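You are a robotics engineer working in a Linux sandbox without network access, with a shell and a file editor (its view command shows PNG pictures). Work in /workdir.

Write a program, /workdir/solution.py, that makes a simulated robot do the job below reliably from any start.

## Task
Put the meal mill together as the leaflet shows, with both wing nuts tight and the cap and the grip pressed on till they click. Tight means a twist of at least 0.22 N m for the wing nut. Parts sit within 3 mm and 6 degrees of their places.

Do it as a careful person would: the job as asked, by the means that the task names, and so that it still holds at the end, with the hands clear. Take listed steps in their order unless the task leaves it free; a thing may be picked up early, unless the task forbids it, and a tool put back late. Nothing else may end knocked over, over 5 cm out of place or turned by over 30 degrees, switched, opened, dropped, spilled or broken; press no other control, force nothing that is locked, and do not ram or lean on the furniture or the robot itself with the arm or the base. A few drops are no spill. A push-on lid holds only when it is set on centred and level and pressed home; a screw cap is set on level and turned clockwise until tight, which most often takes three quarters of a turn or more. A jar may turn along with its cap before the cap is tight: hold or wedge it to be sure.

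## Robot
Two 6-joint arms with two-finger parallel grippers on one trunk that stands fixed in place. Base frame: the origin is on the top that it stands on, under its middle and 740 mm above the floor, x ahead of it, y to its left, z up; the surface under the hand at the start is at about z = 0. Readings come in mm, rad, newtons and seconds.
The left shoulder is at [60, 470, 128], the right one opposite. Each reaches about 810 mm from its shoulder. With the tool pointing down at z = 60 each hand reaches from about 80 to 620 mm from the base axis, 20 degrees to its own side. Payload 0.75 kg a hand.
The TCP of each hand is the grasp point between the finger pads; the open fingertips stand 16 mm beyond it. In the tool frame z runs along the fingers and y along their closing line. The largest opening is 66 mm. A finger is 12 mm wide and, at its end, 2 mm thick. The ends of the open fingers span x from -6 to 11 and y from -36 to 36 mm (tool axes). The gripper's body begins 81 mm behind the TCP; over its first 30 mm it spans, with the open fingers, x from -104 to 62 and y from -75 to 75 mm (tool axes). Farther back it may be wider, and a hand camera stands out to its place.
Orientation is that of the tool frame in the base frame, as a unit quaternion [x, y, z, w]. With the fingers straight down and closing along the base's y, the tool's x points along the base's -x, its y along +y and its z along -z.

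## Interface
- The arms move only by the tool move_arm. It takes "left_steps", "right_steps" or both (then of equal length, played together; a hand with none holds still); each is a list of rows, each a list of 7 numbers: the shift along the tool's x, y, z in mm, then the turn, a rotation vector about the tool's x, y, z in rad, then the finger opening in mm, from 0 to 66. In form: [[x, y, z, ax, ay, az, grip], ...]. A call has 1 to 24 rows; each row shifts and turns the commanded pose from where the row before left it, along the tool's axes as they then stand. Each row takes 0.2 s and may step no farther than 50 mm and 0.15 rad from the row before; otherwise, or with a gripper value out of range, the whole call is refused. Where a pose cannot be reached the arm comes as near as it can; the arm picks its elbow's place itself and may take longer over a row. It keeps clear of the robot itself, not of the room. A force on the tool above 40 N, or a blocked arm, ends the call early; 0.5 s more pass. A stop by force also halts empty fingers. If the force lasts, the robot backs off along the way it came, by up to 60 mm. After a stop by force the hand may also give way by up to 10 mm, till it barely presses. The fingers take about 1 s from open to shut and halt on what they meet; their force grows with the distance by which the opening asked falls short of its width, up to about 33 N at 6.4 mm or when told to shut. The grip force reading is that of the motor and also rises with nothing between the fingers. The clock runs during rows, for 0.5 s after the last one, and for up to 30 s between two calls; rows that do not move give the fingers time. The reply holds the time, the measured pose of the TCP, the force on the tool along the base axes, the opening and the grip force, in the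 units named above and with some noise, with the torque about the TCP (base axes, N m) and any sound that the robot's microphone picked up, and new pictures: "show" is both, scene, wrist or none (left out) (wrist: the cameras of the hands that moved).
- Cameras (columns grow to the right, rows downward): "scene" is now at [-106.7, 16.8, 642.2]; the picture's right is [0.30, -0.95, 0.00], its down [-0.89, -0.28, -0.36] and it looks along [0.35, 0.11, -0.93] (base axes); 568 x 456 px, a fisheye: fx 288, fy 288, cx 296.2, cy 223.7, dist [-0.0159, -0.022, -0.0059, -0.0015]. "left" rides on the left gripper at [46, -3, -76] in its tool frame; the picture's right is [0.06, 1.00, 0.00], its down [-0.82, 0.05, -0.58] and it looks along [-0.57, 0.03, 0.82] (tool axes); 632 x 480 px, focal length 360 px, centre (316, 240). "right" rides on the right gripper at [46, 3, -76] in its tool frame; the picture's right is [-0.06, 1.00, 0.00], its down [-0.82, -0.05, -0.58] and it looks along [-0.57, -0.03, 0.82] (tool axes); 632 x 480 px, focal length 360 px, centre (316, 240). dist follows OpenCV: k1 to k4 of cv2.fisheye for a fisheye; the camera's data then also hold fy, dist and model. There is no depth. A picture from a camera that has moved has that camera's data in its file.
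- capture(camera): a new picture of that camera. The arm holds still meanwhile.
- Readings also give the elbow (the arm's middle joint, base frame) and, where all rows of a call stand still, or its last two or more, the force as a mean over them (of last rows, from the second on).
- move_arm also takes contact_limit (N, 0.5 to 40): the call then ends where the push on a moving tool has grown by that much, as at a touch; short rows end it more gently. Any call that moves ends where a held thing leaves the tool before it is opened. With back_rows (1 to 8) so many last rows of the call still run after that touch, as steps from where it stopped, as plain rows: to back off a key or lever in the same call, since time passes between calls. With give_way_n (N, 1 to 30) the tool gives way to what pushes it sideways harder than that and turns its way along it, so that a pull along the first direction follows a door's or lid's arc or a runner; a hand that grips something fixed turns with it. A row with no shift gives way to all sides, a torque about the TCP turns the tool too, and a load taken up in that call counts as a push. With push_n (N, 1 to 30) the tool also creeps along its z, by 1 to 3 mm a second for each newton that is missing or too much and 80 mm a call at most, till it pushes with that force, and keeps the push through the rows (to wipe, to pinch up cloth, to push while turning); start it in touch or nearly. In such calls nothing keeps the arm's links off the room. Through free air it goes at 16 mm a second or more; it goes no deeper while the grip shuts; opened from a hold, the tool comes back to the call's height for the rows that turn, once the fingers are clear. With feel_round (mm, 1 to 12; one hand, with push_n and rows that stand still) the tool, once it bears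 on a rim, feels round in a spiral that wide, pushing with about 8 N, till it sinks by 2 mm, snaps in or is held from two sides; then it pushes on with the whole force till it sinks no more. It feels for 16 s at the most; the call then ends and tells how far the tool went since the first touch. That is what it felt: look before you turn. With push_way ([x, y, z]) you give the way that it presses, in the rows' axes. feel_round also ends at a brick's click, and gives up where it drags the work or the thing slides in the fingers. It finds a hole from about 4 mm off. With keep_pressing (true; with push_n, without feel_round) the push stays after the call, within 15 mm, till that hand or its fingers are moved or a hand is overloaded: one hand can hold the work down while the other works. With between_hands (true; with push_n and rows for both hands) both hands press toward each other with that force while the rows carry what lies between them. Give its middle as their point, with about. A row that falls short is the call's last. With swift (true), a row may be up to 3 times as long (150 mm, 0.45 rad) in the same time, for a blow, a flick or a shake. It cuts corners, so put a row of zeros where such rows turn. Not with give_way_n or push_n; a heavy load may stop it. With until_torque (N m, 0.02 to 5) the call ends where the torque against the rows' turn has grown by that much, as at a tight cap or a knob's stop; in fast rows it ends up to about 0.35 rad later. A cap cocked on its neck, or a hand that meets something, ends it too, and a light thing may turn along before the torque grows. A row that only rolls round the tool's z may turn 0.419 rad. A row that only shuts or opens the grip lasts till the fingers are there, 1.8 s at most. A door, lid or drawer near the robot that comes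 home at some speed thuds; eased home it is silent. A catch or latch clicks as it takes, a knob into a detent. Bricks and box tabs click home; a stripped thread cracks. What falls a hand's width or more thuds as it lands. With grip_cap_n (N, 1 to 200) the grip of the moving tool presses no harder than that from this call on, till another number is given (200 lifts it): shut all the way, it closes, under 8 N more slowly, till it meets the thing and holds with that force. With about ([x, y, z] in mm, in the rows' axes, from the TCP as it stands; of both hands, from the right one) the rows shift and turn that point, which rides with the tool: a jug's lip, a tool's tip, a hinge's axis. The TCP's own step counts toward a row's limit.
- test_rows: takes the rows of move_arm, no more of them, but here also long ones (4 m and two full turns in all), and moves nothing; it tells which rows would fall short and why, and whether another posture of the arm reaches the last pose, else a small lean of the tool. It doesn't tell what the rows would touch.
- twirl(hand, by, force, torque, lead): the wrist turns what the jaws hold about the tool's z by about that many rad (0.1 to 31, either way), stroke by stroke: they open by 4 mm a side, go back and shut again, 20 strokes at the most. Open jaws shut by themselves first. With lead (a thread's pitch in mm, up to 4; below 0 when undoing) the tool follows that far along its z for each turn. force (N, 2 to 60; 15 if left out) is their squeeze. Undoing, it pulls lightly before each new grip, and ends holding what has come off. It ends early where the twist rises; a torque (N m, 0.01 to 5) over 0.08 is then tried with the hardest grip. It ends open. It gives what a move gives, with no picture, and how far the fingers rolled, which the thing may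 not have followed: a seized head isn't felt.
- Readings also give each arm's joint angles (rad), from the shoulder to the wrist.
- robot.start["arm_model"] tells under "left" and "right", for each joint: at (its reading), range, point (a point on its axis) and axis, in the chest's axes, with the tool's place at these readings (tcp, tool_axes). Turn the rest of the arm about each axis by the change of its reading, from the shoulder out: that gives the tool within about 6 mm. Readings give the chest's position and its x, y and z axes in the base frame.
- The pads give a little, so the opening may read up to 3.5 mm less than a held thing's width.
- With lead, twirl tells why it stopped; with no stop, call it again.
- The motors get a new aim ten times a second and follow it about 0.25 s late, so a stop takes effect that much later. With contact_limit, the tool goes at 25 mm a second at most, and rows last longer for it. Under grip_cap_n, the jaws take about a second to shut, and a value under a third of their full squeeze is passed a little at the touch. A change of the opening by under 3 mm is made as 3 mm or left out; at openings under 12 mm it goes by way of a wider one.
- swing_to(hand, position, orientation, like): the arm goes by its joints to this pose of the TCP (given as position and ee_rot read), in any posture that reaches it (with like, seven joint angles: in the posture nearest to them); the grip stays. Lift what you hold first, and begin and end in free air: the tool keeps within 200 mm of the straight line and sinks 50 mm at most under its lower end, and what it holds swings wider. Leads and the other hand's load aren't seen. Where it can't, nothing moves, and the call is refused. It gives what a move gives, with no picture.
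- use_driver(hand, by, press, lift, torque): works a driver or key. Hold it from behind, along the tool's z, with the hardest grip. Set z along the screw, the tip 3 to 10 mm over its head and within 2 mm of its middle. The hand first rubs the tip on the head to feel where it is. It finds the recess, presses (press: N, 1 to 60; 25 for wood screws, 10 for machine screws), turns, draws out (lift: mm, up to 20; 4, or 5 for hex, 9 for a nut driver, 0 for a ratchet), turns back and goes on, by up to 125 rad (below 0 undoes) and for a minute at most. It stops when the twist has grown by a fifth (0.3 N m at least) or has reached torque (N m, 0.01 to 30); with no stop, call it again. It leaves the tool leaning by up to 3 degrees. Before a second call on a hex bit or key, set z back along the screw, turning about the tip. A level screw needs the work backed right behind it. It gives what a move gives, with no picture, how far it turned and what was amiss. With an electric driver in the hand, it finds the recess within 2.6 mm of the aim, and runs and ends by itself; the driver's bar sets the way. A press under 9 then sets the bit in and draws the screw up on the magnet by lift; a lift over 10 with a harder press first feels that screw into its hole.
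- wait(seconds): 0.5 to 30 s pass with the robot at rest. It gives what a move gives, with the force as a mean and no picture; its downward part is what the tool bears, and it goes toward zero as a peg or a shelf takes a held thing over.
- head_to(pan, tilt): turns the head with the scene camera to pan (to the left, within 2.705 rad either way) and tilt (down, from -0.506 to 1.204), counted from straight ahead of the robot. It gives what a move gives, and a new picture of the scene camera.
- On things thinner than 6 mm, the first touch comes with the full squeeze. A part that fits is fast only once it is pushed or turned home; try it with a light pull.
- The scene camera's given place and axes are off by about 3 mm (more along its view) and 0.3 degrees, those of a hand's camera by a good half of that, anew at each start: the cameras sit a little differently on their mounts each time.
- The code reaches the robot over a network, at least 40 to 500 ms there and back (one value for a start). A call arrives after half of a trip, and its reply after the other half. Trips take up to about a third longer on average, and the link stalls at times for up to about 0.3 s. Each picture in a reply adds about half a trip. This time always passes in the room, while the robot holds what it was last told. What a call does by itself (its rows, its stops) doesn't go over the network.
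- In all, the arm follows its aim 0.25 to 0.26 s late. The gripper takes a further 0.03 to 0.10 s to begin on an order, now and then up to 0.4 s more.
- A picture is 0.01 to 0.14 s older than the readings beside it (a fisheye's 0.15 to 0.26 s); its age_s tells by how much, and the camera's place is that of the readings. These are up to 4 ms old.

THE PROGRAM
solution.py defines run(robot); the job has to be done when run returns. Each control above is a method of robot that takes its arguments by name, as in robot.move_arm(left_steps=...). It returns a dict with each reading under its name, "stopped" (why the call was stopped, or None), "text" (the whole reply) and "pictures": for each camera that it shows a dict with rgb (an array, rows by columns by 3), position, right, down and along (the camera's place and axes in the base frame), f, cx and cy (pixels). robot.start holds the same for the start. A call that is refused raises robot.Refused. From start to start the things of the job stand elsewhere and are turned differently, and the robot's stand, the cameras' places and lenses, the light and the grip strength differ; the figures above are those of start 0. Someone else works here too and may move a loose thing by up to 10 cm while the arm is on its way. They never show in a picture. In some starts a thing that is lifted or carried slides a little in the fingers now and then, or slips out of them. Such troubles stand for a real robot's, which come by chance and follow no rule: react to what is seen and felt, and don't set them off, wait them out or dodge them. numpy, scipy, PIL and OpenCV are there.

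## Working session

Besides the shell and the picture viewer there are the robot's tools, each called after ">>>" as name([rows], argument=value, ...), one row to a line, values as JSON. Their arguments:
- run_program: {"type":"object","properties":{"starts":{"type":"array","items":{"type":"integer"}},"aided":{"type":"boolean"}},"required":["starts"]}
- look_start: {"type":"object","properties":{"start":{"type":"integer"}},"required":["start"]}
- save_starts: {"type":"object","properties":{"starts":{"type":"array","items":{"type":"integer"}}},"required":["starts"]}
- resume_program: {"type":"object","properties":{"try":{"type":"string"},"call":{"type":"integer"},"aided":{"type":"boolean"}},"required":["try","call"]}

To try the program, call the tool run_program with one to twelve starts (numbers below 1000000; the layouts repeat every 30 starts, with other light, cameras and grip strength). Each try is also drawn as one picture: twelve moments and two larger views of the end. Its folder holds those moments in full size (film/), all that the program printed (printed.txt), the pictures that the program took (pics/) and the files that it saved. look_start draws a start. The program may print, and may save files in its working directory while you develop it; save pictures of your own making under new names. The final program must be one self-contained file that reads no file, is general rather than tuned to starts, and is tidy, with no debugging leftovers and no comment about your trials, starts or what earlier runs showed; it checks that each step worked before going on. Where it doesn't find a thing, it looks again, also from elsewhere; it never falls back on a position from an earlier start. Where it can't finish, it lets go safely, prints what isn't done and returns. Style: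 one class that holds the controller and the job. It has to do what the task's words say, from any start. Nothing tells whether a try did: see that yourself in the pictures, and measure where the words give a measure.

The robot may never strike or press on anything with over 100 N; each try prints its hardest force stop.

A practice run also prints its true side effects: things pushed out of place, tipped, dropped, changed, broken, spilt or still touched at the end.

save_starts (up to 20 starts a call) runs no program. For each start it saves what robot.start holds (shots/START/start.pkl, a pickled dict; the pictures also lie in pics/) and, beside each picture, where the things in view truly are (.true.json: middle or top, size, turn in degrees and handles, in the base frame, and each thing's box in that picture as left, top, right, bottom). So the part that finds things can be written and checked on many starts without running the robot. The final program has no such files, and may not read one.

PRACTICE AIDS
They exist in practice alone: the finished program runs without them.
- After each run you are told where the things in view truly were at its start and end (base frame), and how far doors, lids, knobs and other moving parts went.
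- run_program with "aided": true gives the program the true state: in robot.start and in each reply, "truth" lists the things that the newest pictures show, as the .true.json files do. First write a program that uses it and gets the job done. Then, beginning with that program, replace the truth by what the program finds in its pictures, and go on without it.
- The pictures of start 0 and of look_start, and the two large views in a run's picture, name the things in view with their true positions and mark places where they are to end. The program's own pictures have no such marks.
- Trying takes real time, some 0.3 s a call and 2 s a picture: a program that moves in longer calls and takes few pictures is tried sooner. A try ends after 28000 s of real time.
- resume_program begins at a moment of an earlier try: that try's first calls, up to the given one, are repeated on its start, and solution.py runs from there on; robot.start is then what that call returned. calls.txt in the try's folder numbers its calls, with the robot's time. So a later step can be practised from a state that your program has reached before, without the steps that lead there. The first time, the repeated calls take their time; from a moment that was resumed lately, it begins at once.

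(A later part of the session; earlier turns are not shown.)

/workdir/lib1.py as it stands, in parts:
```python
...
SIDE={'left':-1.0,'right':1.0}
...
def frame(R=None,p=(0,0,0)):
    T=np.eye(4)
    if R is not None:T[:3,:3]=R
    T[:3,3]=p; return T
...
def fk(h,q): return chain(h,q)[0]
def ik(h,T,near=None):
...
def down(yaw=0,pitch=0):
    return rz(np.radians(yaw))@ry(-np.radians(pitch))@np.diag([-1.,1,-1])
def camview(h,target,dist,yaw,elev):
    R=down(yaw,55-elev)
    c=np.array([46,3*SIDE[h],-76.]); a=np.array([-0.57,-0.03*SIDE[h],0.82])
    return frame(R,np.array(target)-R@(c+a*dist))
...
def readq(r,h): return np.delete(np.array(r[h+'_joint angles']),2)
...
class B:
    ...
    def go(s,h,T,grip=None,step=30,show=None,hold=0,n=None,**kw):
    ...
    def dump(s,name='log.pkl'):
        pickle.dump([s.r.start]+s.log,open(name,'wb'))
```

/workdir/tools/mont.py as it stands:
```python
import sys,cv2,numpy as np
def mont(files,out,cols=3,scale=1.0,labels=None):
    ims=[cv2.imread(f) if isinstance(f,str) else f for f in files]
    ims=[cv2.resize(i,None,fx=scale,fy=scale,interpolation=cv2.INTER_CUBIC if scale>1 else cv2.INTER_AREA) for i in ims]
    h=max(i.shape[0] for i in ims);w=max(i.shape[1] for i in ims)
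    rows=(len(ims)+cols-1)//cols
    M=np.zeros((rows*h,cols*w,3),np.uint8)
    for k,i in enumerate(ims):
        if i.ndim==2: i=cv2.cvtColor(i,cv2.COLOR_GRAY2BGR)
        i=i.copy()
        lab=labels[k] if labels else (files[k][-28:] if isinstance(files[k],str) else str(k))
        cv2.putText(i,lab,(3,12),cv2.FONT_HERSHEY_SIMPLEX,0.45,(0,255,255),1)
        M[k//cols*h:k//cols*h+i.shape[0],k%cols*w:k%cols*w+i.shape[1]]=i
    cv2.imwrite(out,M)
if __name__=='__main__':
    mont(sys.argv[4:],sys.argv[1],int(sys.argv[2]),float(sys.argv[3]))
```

View /workdir/view/a.png

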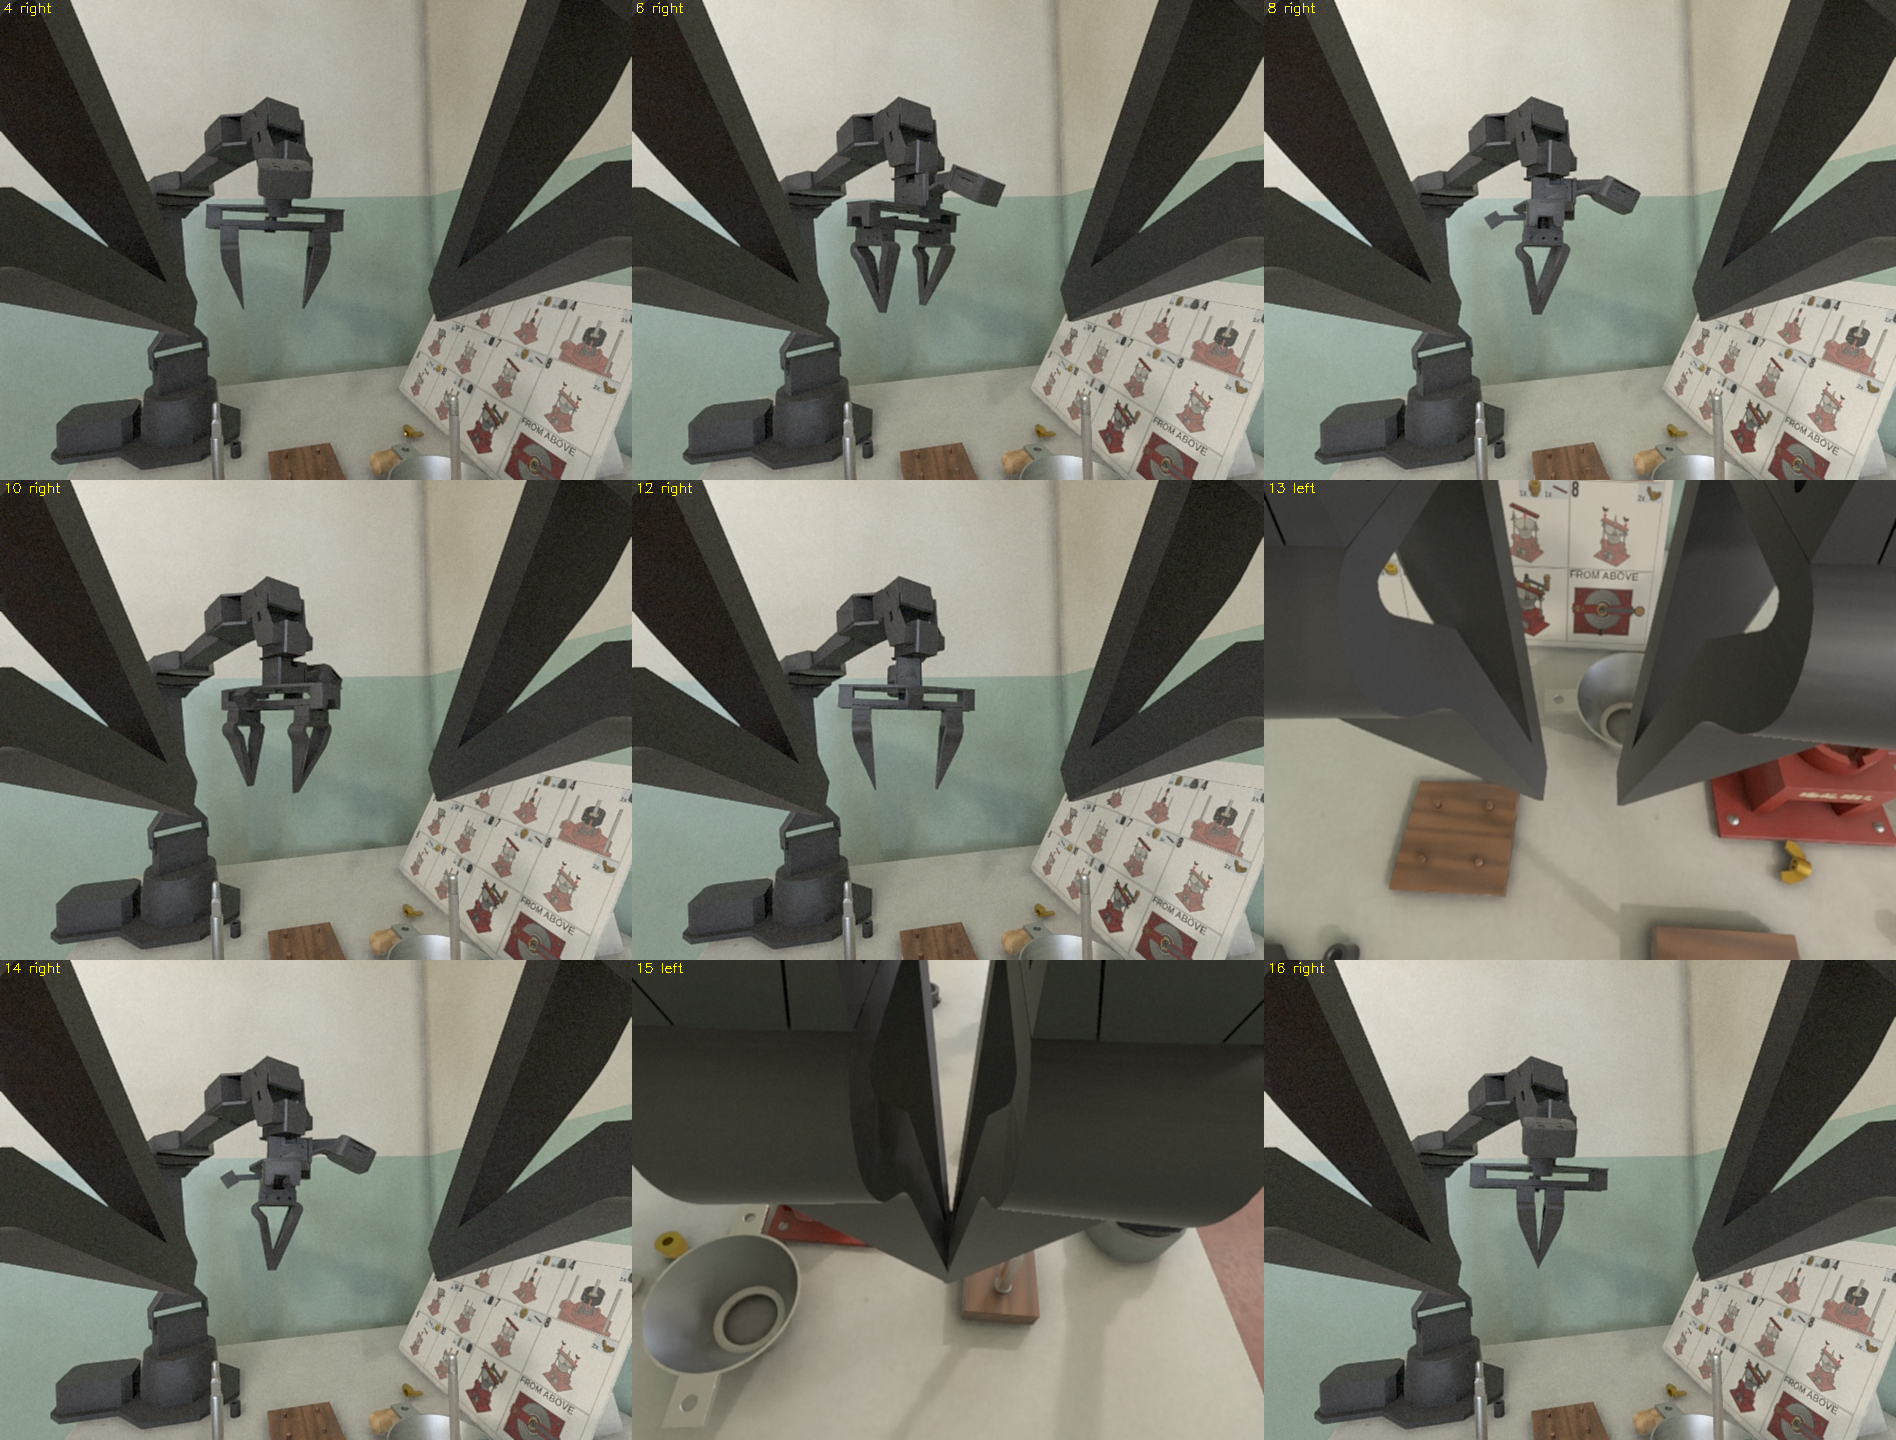

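View /workdir/view/b.png

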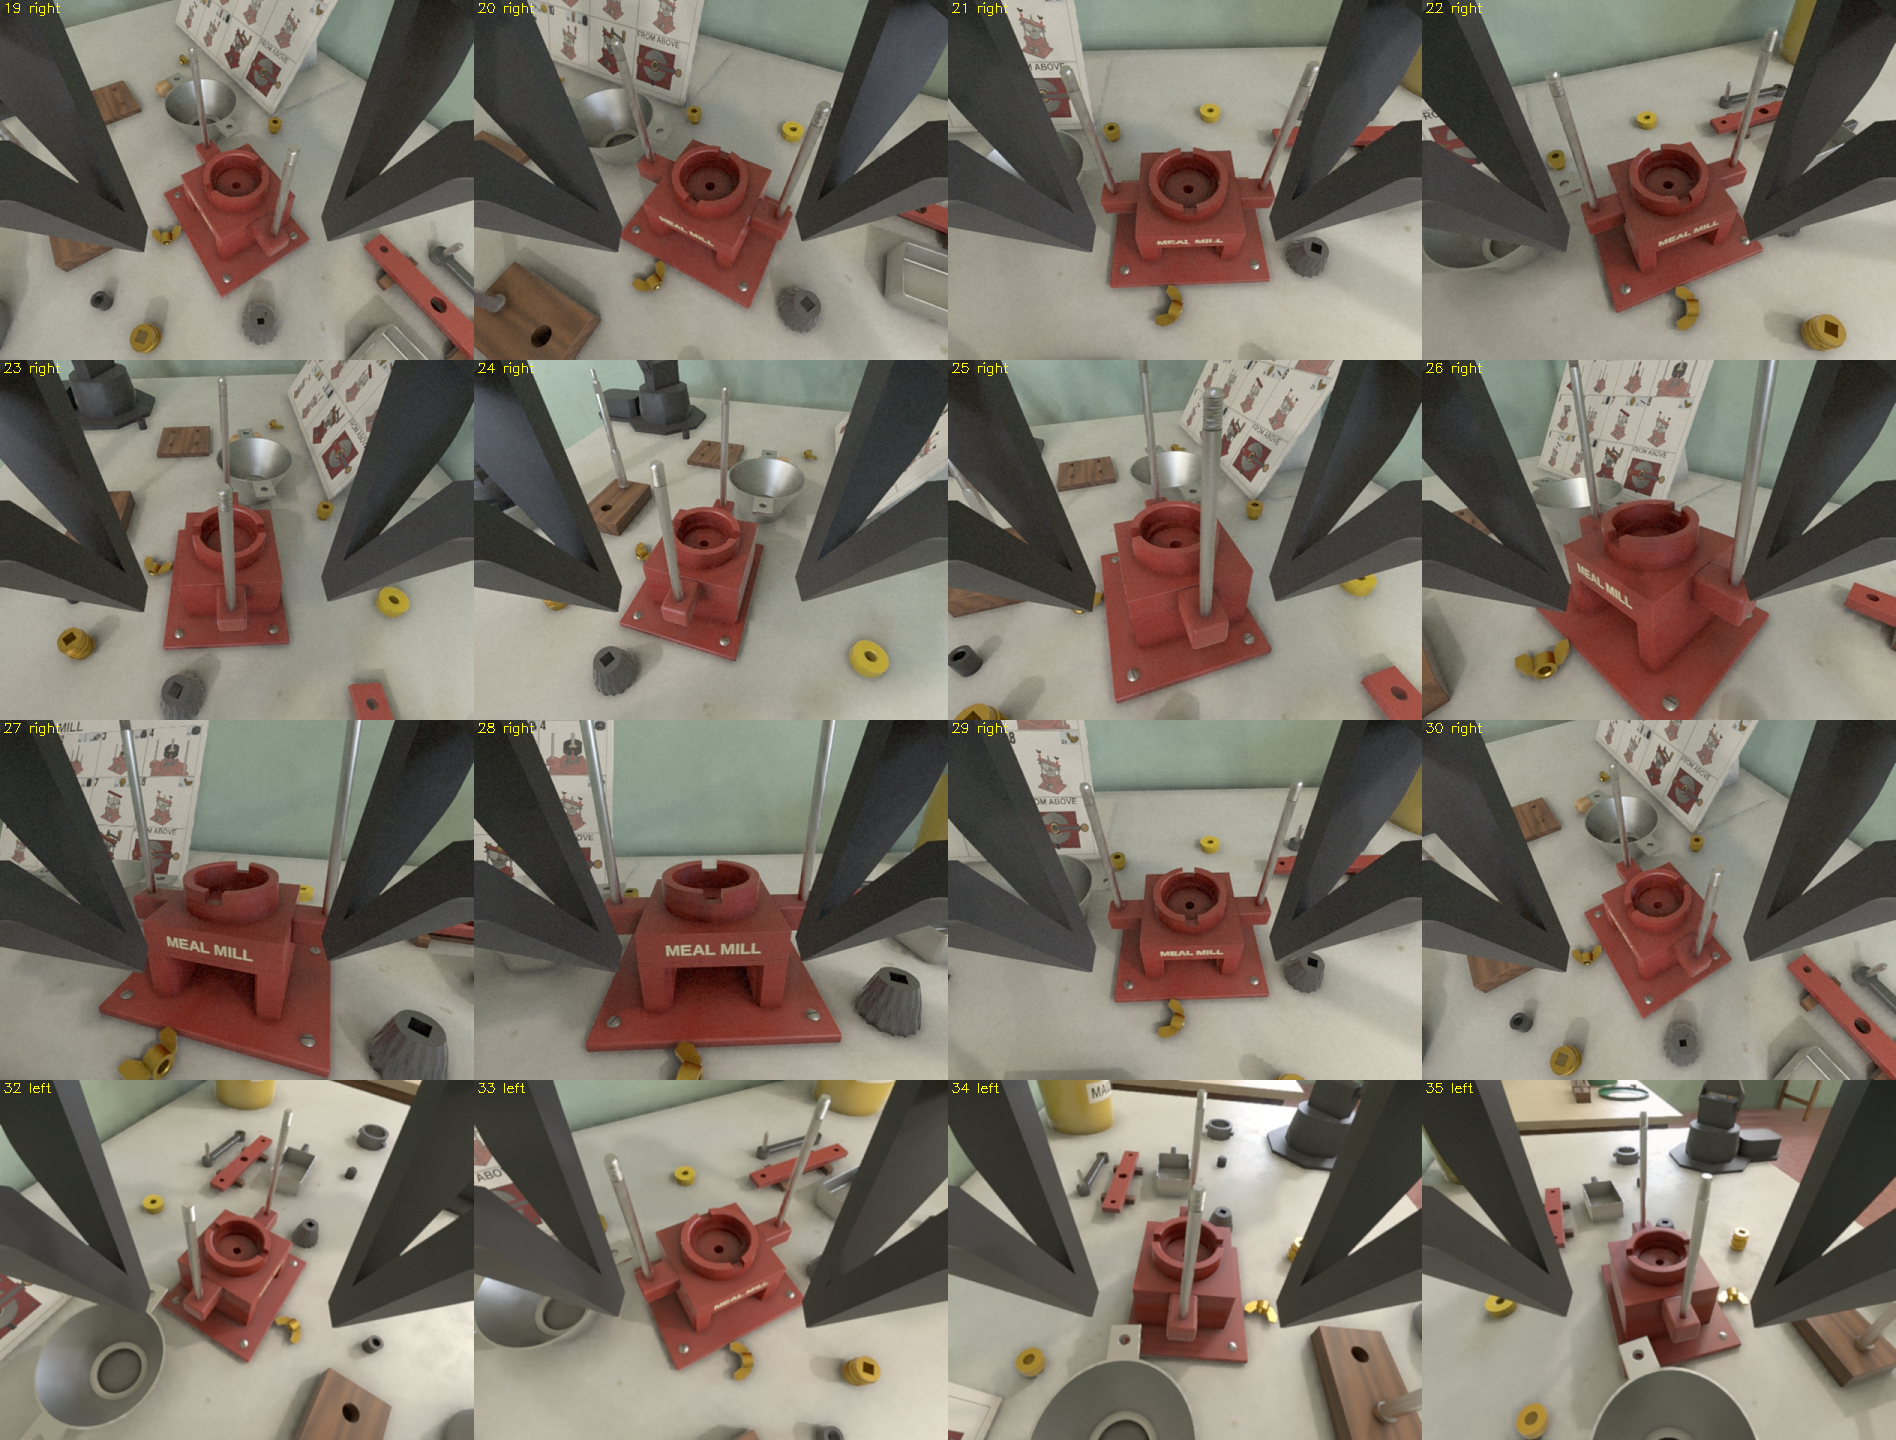

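```bash
cd /workdir; cat > tools/fric.py <<'E'
import sys; sys.path.insert(0,'/workdir')
from lib1 import *
L=pickle.load(open(sys.argv[1],'rb'))
W=np.full((2*400,6*300,3),255,np.uint8)
for hi,h in enumerate(SIDE):
    S=[r for r in L if r.get('tag')=='small' and r['hand']==h]
    qc=np.array([ik(h,r['cmd']) for r in S]);qm=np.array([readq(r,h) for r in S])
    x=(qc[1:]-qm[:-1])*1e3;y=(qm[1:]-qc[1:])*1e3
    for j in range(6):
        o=np.array([j*300+150,hi*400+200])
        cv2.line(W,(o[0]-140,o[1]),(o[0]+140,o[1]),(200,200,200));cv2.line(W,(o[0],o[1]-190),(o[0],o[1]+190),(200,200,200))
        for k in range(-18,19,2): cv2.line(W,(o[0]-3,o[1]+k*10),(o[0]+3,o[1]+k*10),(150,150,150))
        for k in range(-60,61,10): cv2.line(W,(o[0]+k*2,o[1]-3),(o[0]+k*2,o[1]+3),(150,150,150))
        for a,b,r,r0 in zip(x[:,j],y[:,j],S[1:],S[:-1]):
            cv2.circle(W,(int(o[0]+a*2),int(o[1]-b*10)),3,(0,0,255) if r['clock']-r0['clock']<1.0 else (255,0,0),-1)
cv2.imwrite('view/a.png',W)
E
python3 tools/fric.py runs/006_start2/log.pkl
```

```text
(no output)
```

View /workdir/view/a.png

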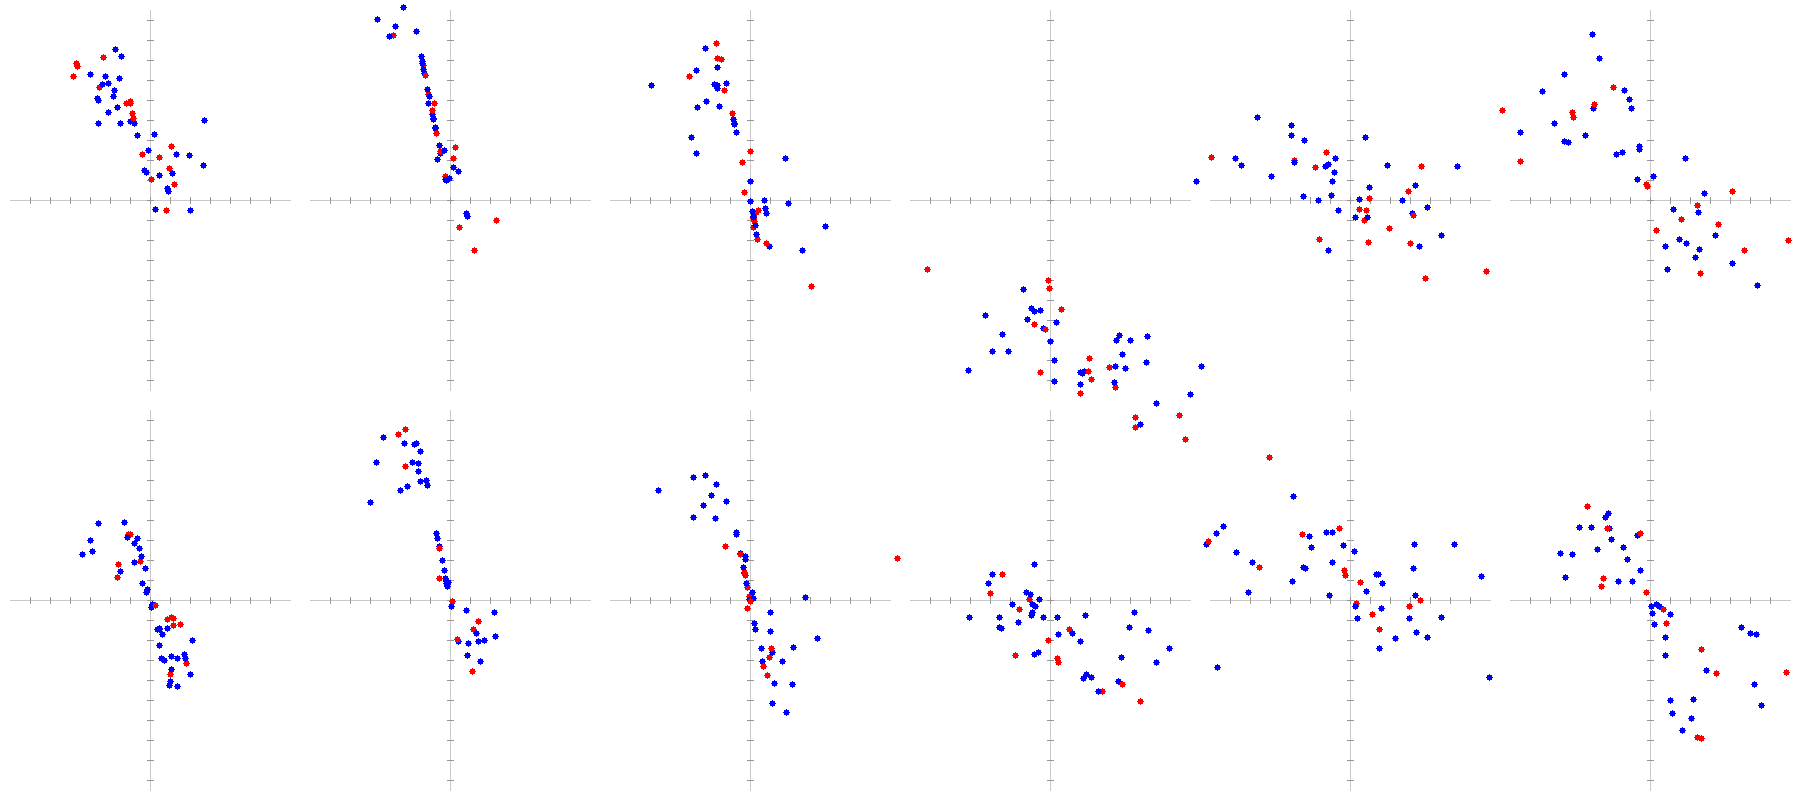

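```bash
cd /workdir; cat > solution.py <<'E'
import sys,os
sys.path.insert(0,'/workdir')
from lib1 import *
def run(robot):
    b=B(robot)
    b.verbose=False
    h='right'
    T0=camview(h,np.array([350,-25,70.]),290,30,55)
    b.go(h,frame(down(40),[240,-150,280]))
    b.go(h,T0); q=ik(h,T0)
    for j in range(6):
        k=0
        for d in [1]*14+[-1]*20+[1]*12:
            q=q.copy();q[j]+=d*0.002;k+=1
            b.go(h,fk(h,q),show='wrist' if k%2==0 else None)
            b.log[-1].update(tag='ramp',j=j)
    b.dump()
E
```

```text
(no output)
```

>>> run_program(starts=[2])

```text
start 2: the program ran to its end; ended at 218 s after 278 calls; force stops 0; side effects: none; picture: runs/007_start2/film.png
truly, at the start (base frame, mm): meal pan middle [374.0, -295.0, 17.0], turned 5.0 degrees; mill shaft middle [153.0, 100.0, 104.0], turned -91.0 degrees; cone burr middle [289.0, -160.0, 17.0], turned 64.0 degrees; ring burr middle [281.0, -493.0, 14.0], turned -116.0 degrees; feed worm middle [178.0, -109.0, 16.0], turned -47.0 degrees; hopper middle [381.0, 141.0, 33.0], turned 96.0 degrees; spacer middle [156.0, 371.0, 10.0], turned 125.0 degrees; spacer middle [148.0, -46.0, 10.0], turned 133.0 degrees; bridge middle [460.0, -250.0, 17.0], turned -90.0 degrees; bush middle [483.0, 75.0, 11.0], turned 11.0 degrees; setting ring middle [526.0, -74.0, 7.0], turned 142.0 degrees; crank middle [520.0, -275.0, 23.0], turned 87.0 degrees; wing nut middle [243.0, -10.0, 8.0], turned 158.0 degrees; wing nut middle [446.0, 353.0, 8.0], turned 113.0 degrees; crank grip middle [375.0, 278.0, 15.0], turned 19.0 degrees; shaft cap middle [279.0, -353.0, 10.0], turned 19.0 degrees
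truly, at the end (base frame, mm): meal pan middle [374.0, -295.0, 17.0], turned 5.0 degrees; mill shaft middle [153.0, 100.0, 104.0], turned -91.0 degrees; cone burr middle [289.0, -160.0, 17.0], turned 64.0 degrees; ring burr middle [281.0, -493.0, 14.0], turned -116.0 degrees; feed worm middle [178.0, -109.0, 16.0], turned -47.0 degrees; hopper middle [381.0, 141.0, 33.0], turned 96.0 degrees; spacer middle [156.0, 371.0, 10.0], turned 125.0 degrees; spacer middle [148.0, -46.0, 10.0], turned 133.0 degrees; bridge middle [460.0, -250.0, 17.0], turned -90.0 degrees; bush middle [483.0, 75.0, 11.0], turned 11.0 degrees; setting ring middle [526.0, -74.0, 7.0], turned 142.0 degrees; crank middle [520.0, -275.0, 23.0], turned 87.0 degrees; wing nut middle [243.0, -10.0, 8.0], turned 158.0 degrees; wing nut middle [446.0, 353.0, 8.0], turned 113.0 degrees; crank grip middle [375.0, 278.0, 15.0], turned 19.0 degrees; shaft cap middle [279.0, -353.0, 10.0], turned 19.0 degrees
```

```bash
cd /workdir; ls runs; python3 -c "
import sys,glob,pickle; sys.path.insert(0,'tools')
from mont import *
L=pickle.load(open('runs/006_start2/log.pkl','rb'))
def g(i,x0,y0,w,h,s):
    im=(255*(L[i]['pictures']['right']['rgb'][::-1,::-1,::-1]/255)**0.7).astype(np.uint8)
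    c=cv2.resize(im[y0:y0+h,x0:x0+w],None,fx=s,fy=s,interpolation=cv2.INTER_CUBIC)
    for x in range(x0,x0+w,20):
        cv2.line(c,((x-x0)*s,0),((x-x0)*s,8),(255,255,0));cv2.putText(c,str(x),((x-x0)*s,22),0,0.35,(255,255,0))
    for y in range(y0,y0+h,20):
        cv2.line(c,(0,(y-y0)*s),(8,(y-y0)*s),(255,255,0));cv2.putText(c,str(y),(10,(y-y0)*s+4),0,0.35,(255,255,0))
    return c
mont([g(28,140,160,360,300,3),g(25,160,20,280,440,2),g(21,140,60,380,340,2),g(27,120,160,360,320,2)],'view/a.png',2)
"
```

```text
003_start2
004_start2
005_start2
006_start2
007_start2
```

View /workdir/view/a.png

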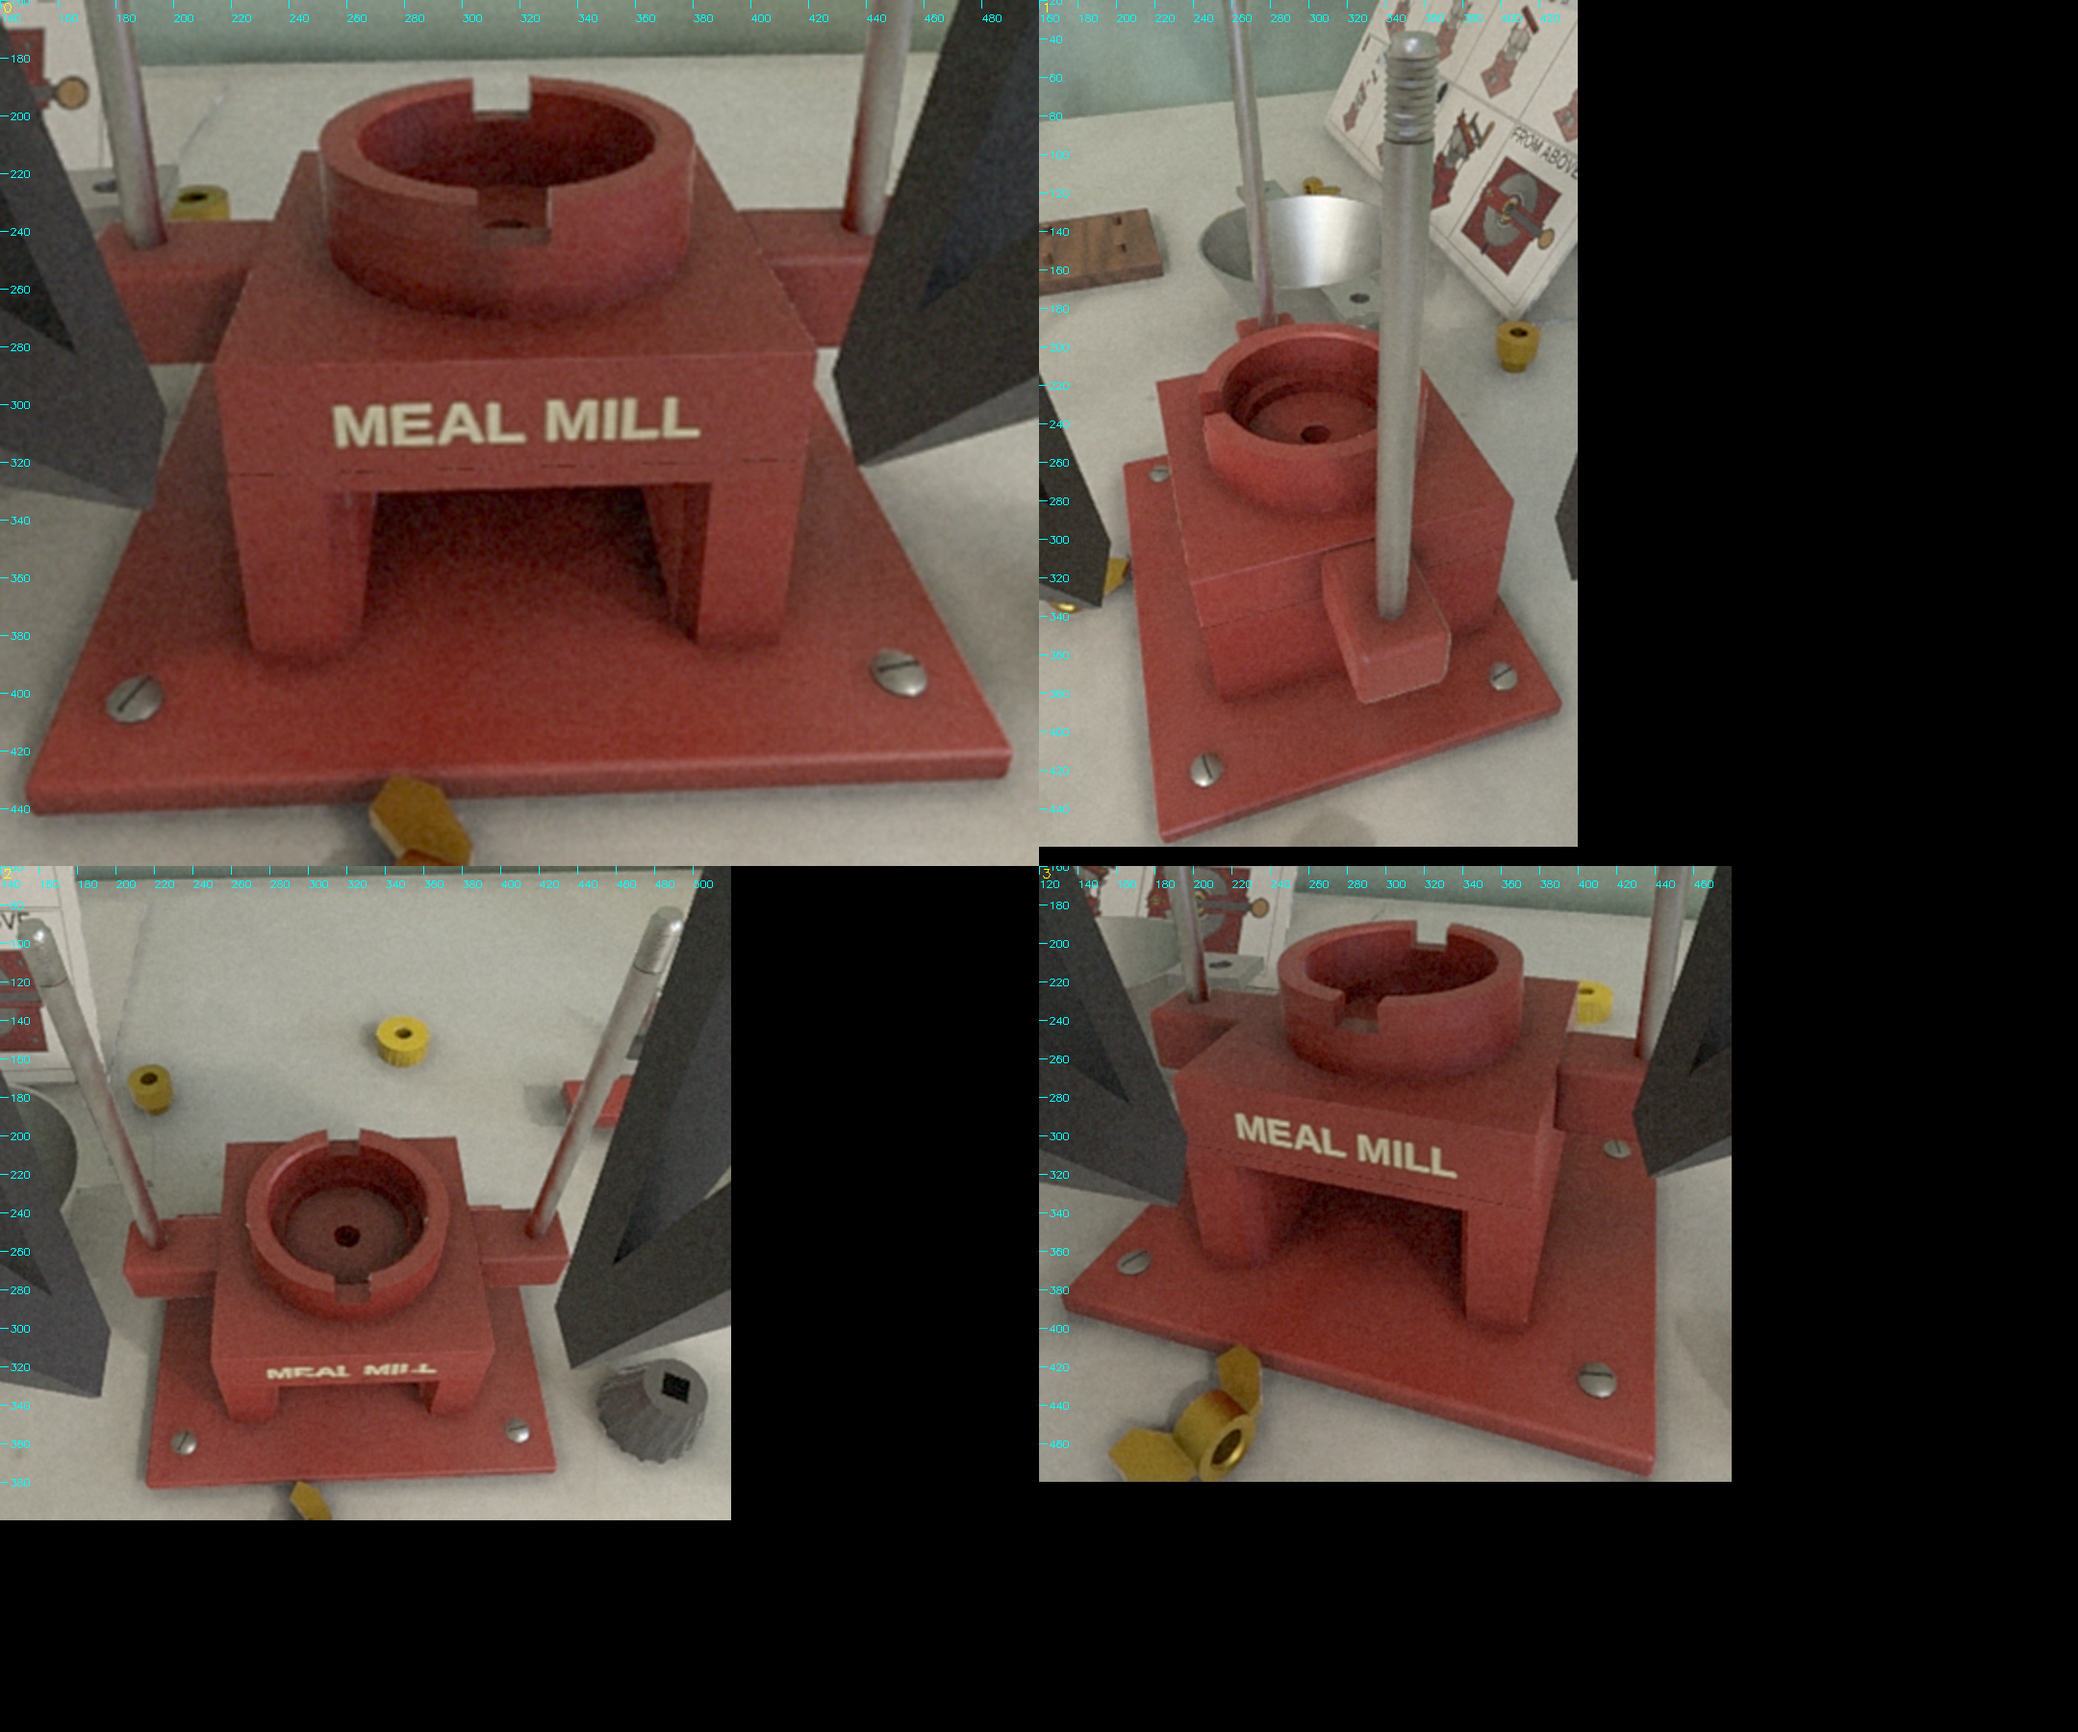

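```bash
cd /workdir; cat > tools/ramp.py <<'E'
import sys; sys.path.insert(0,'/workdir')
from lib1 import *
L=pickle.load(open(sys.argv[1],'rb'))
h='right'
for j in range(6):
    S=[r for r in L if r.get('tag')=='ramp' and r['j']==j]
    qc=np.array([ik(h,r['cmd']) for r in S]);qm=np.array([readq(r,h) for r in S])
    print(j,'cmd',' '.join('%3.0f'%v for v in (qc[:,j]-qc[0,j])*1e3))
    print(j,'mea',' '.join('%3.0f'%v for v in (qm[:,j]-qc[0,j])*1e3))
    print('   others ptp',np.ptp(qm,axis=0)*1e3)
E
python3 tools/ramp.py runs/007_start2/log.pkl
```

```text
0 cmd   0   2   4   6   8  10  12  14  16  18  20  22  24  26  24  22  20  18  16  14  12  10   8   6   4   2   0  -2  -4  -6  -8 -10 -12 -14 -12 -10  -8  -6  -4  -2   0   2   4   6   8  10
0 mea  -4  -4   0   3   7   8  10  12  15  17  17  17  19  21  21  21  21  21  21  21  21  21  17  17  14  12  10   3   3   0   0  -2  -2  -6  -6  -6  -6  -6  -6  -4   0   1   1   5   5   8
   others ptp [27.  7.  7.  4. 11.  9.]
1 cmd   0   2   4   6   8  10  12  14  16  18  20  22  24  26  24  22  20  18  16  14  12  10   8   6   4   2   0  -2  -4  -6  -8 -10 -12 -14 -12 -10  -8  -6  -4  -2   0   2   4   6   8  10
1 mea   3   3   3   5   7   7   7  14  14  16  19  21  21  21  23  23  23  23  23  23  23  23  23  21  21  21  21  21  19  16  16  14  10   9   7   7   7   7   7   7   7   7   7   7   7   9
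   others ptp [ 2. 20.  7.  6. 12.  2.]
2 cmd   0   2   4   6   8  10  12  14  16  18  20  22  24  26  24  22  20  18  16  14  12  10   8   6   4   2   0  -2  -4  -6  -8 -10 -12 -14 -12 -10  -8  -6  -4  -2   0   2   4   6   8  10
2 mea  -2   0   0   0   2   3   7   7  14  14  14  19  26  26  28  28  24  23  23  17  10  10   9   9   5   3   3  -4  -4  -4  -5 -11 -11 -12 -12 -12 -12 -12 -12  -7  -7  -5  -4   2   2   7
   others ptp [ 2.  4. 40.  4. 14.  0.]
3 cmd   0   2   4   6   8  10  12  14  16  18  20  22  24  26  24  22  20  18  16  14  12  10   8   6   4   2   0  -2  -4  -6  -8 -10 -12 -14 -12 -10  -8  -6  -4  -2   0   2   4   6   8  10
3 mea  -7  -5  -5  -5  -0  -0  -0  -0   7   8   8   8  14  14  14  14  14  12  12  12   3   3   3   3   3  -5  -5  -5  -5  -5 -16 -16 -16 -16 -16 -16 -16 -16 -11 -11 -11 -11 -11  -4  -4   1
   others ptp [ 0.  2.  4. 30. 10.  0.]
4 cmd   0   2   4   6   8  10  12  14  16  18  20  22  24  26  24  22  20  18  16  14  12  10   8   6   4   2   0  -2  -4  -6  -8 -10 -12 -14 -12 -10  -8  -6  -4  -2   0   2   4   6   8  10
4 mea   6   4   3   3  15  11  11  15  15  20  20  20  22  22  22  23  23  23  22  20  16  18  13   8   8   8   6   6   4   3 -10 -10 -10 -10 -10 -10 -10 -11  -4  -1  -1   3   6   6   6   6
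   others ptp [ 0.  1.  7.  4. 34.  0.]
5 cmd   0   2   4   6   8  10  12  14  16  18  20  22  24  26  24  22  20  18  16  14  12  10   8   6   4   2   0  -2  -4  -6  -8 -10 -12 -14 -12 -10  -8  -6  -4  -2   0   2   4   6   8  10
5 mea  -2  -2   2   2   2   4   4   4   4  18  18  18  18  18  18  18  18  18  18  18  18  16  16  16  16  16   5   5   5   2  -0  -0  -2  -2  -2  -2  -2  -2  -2  -2  -2  -2  -0   2   2   4
   others ptp [ 0.  0.  5.  2. 12. 20.]
```

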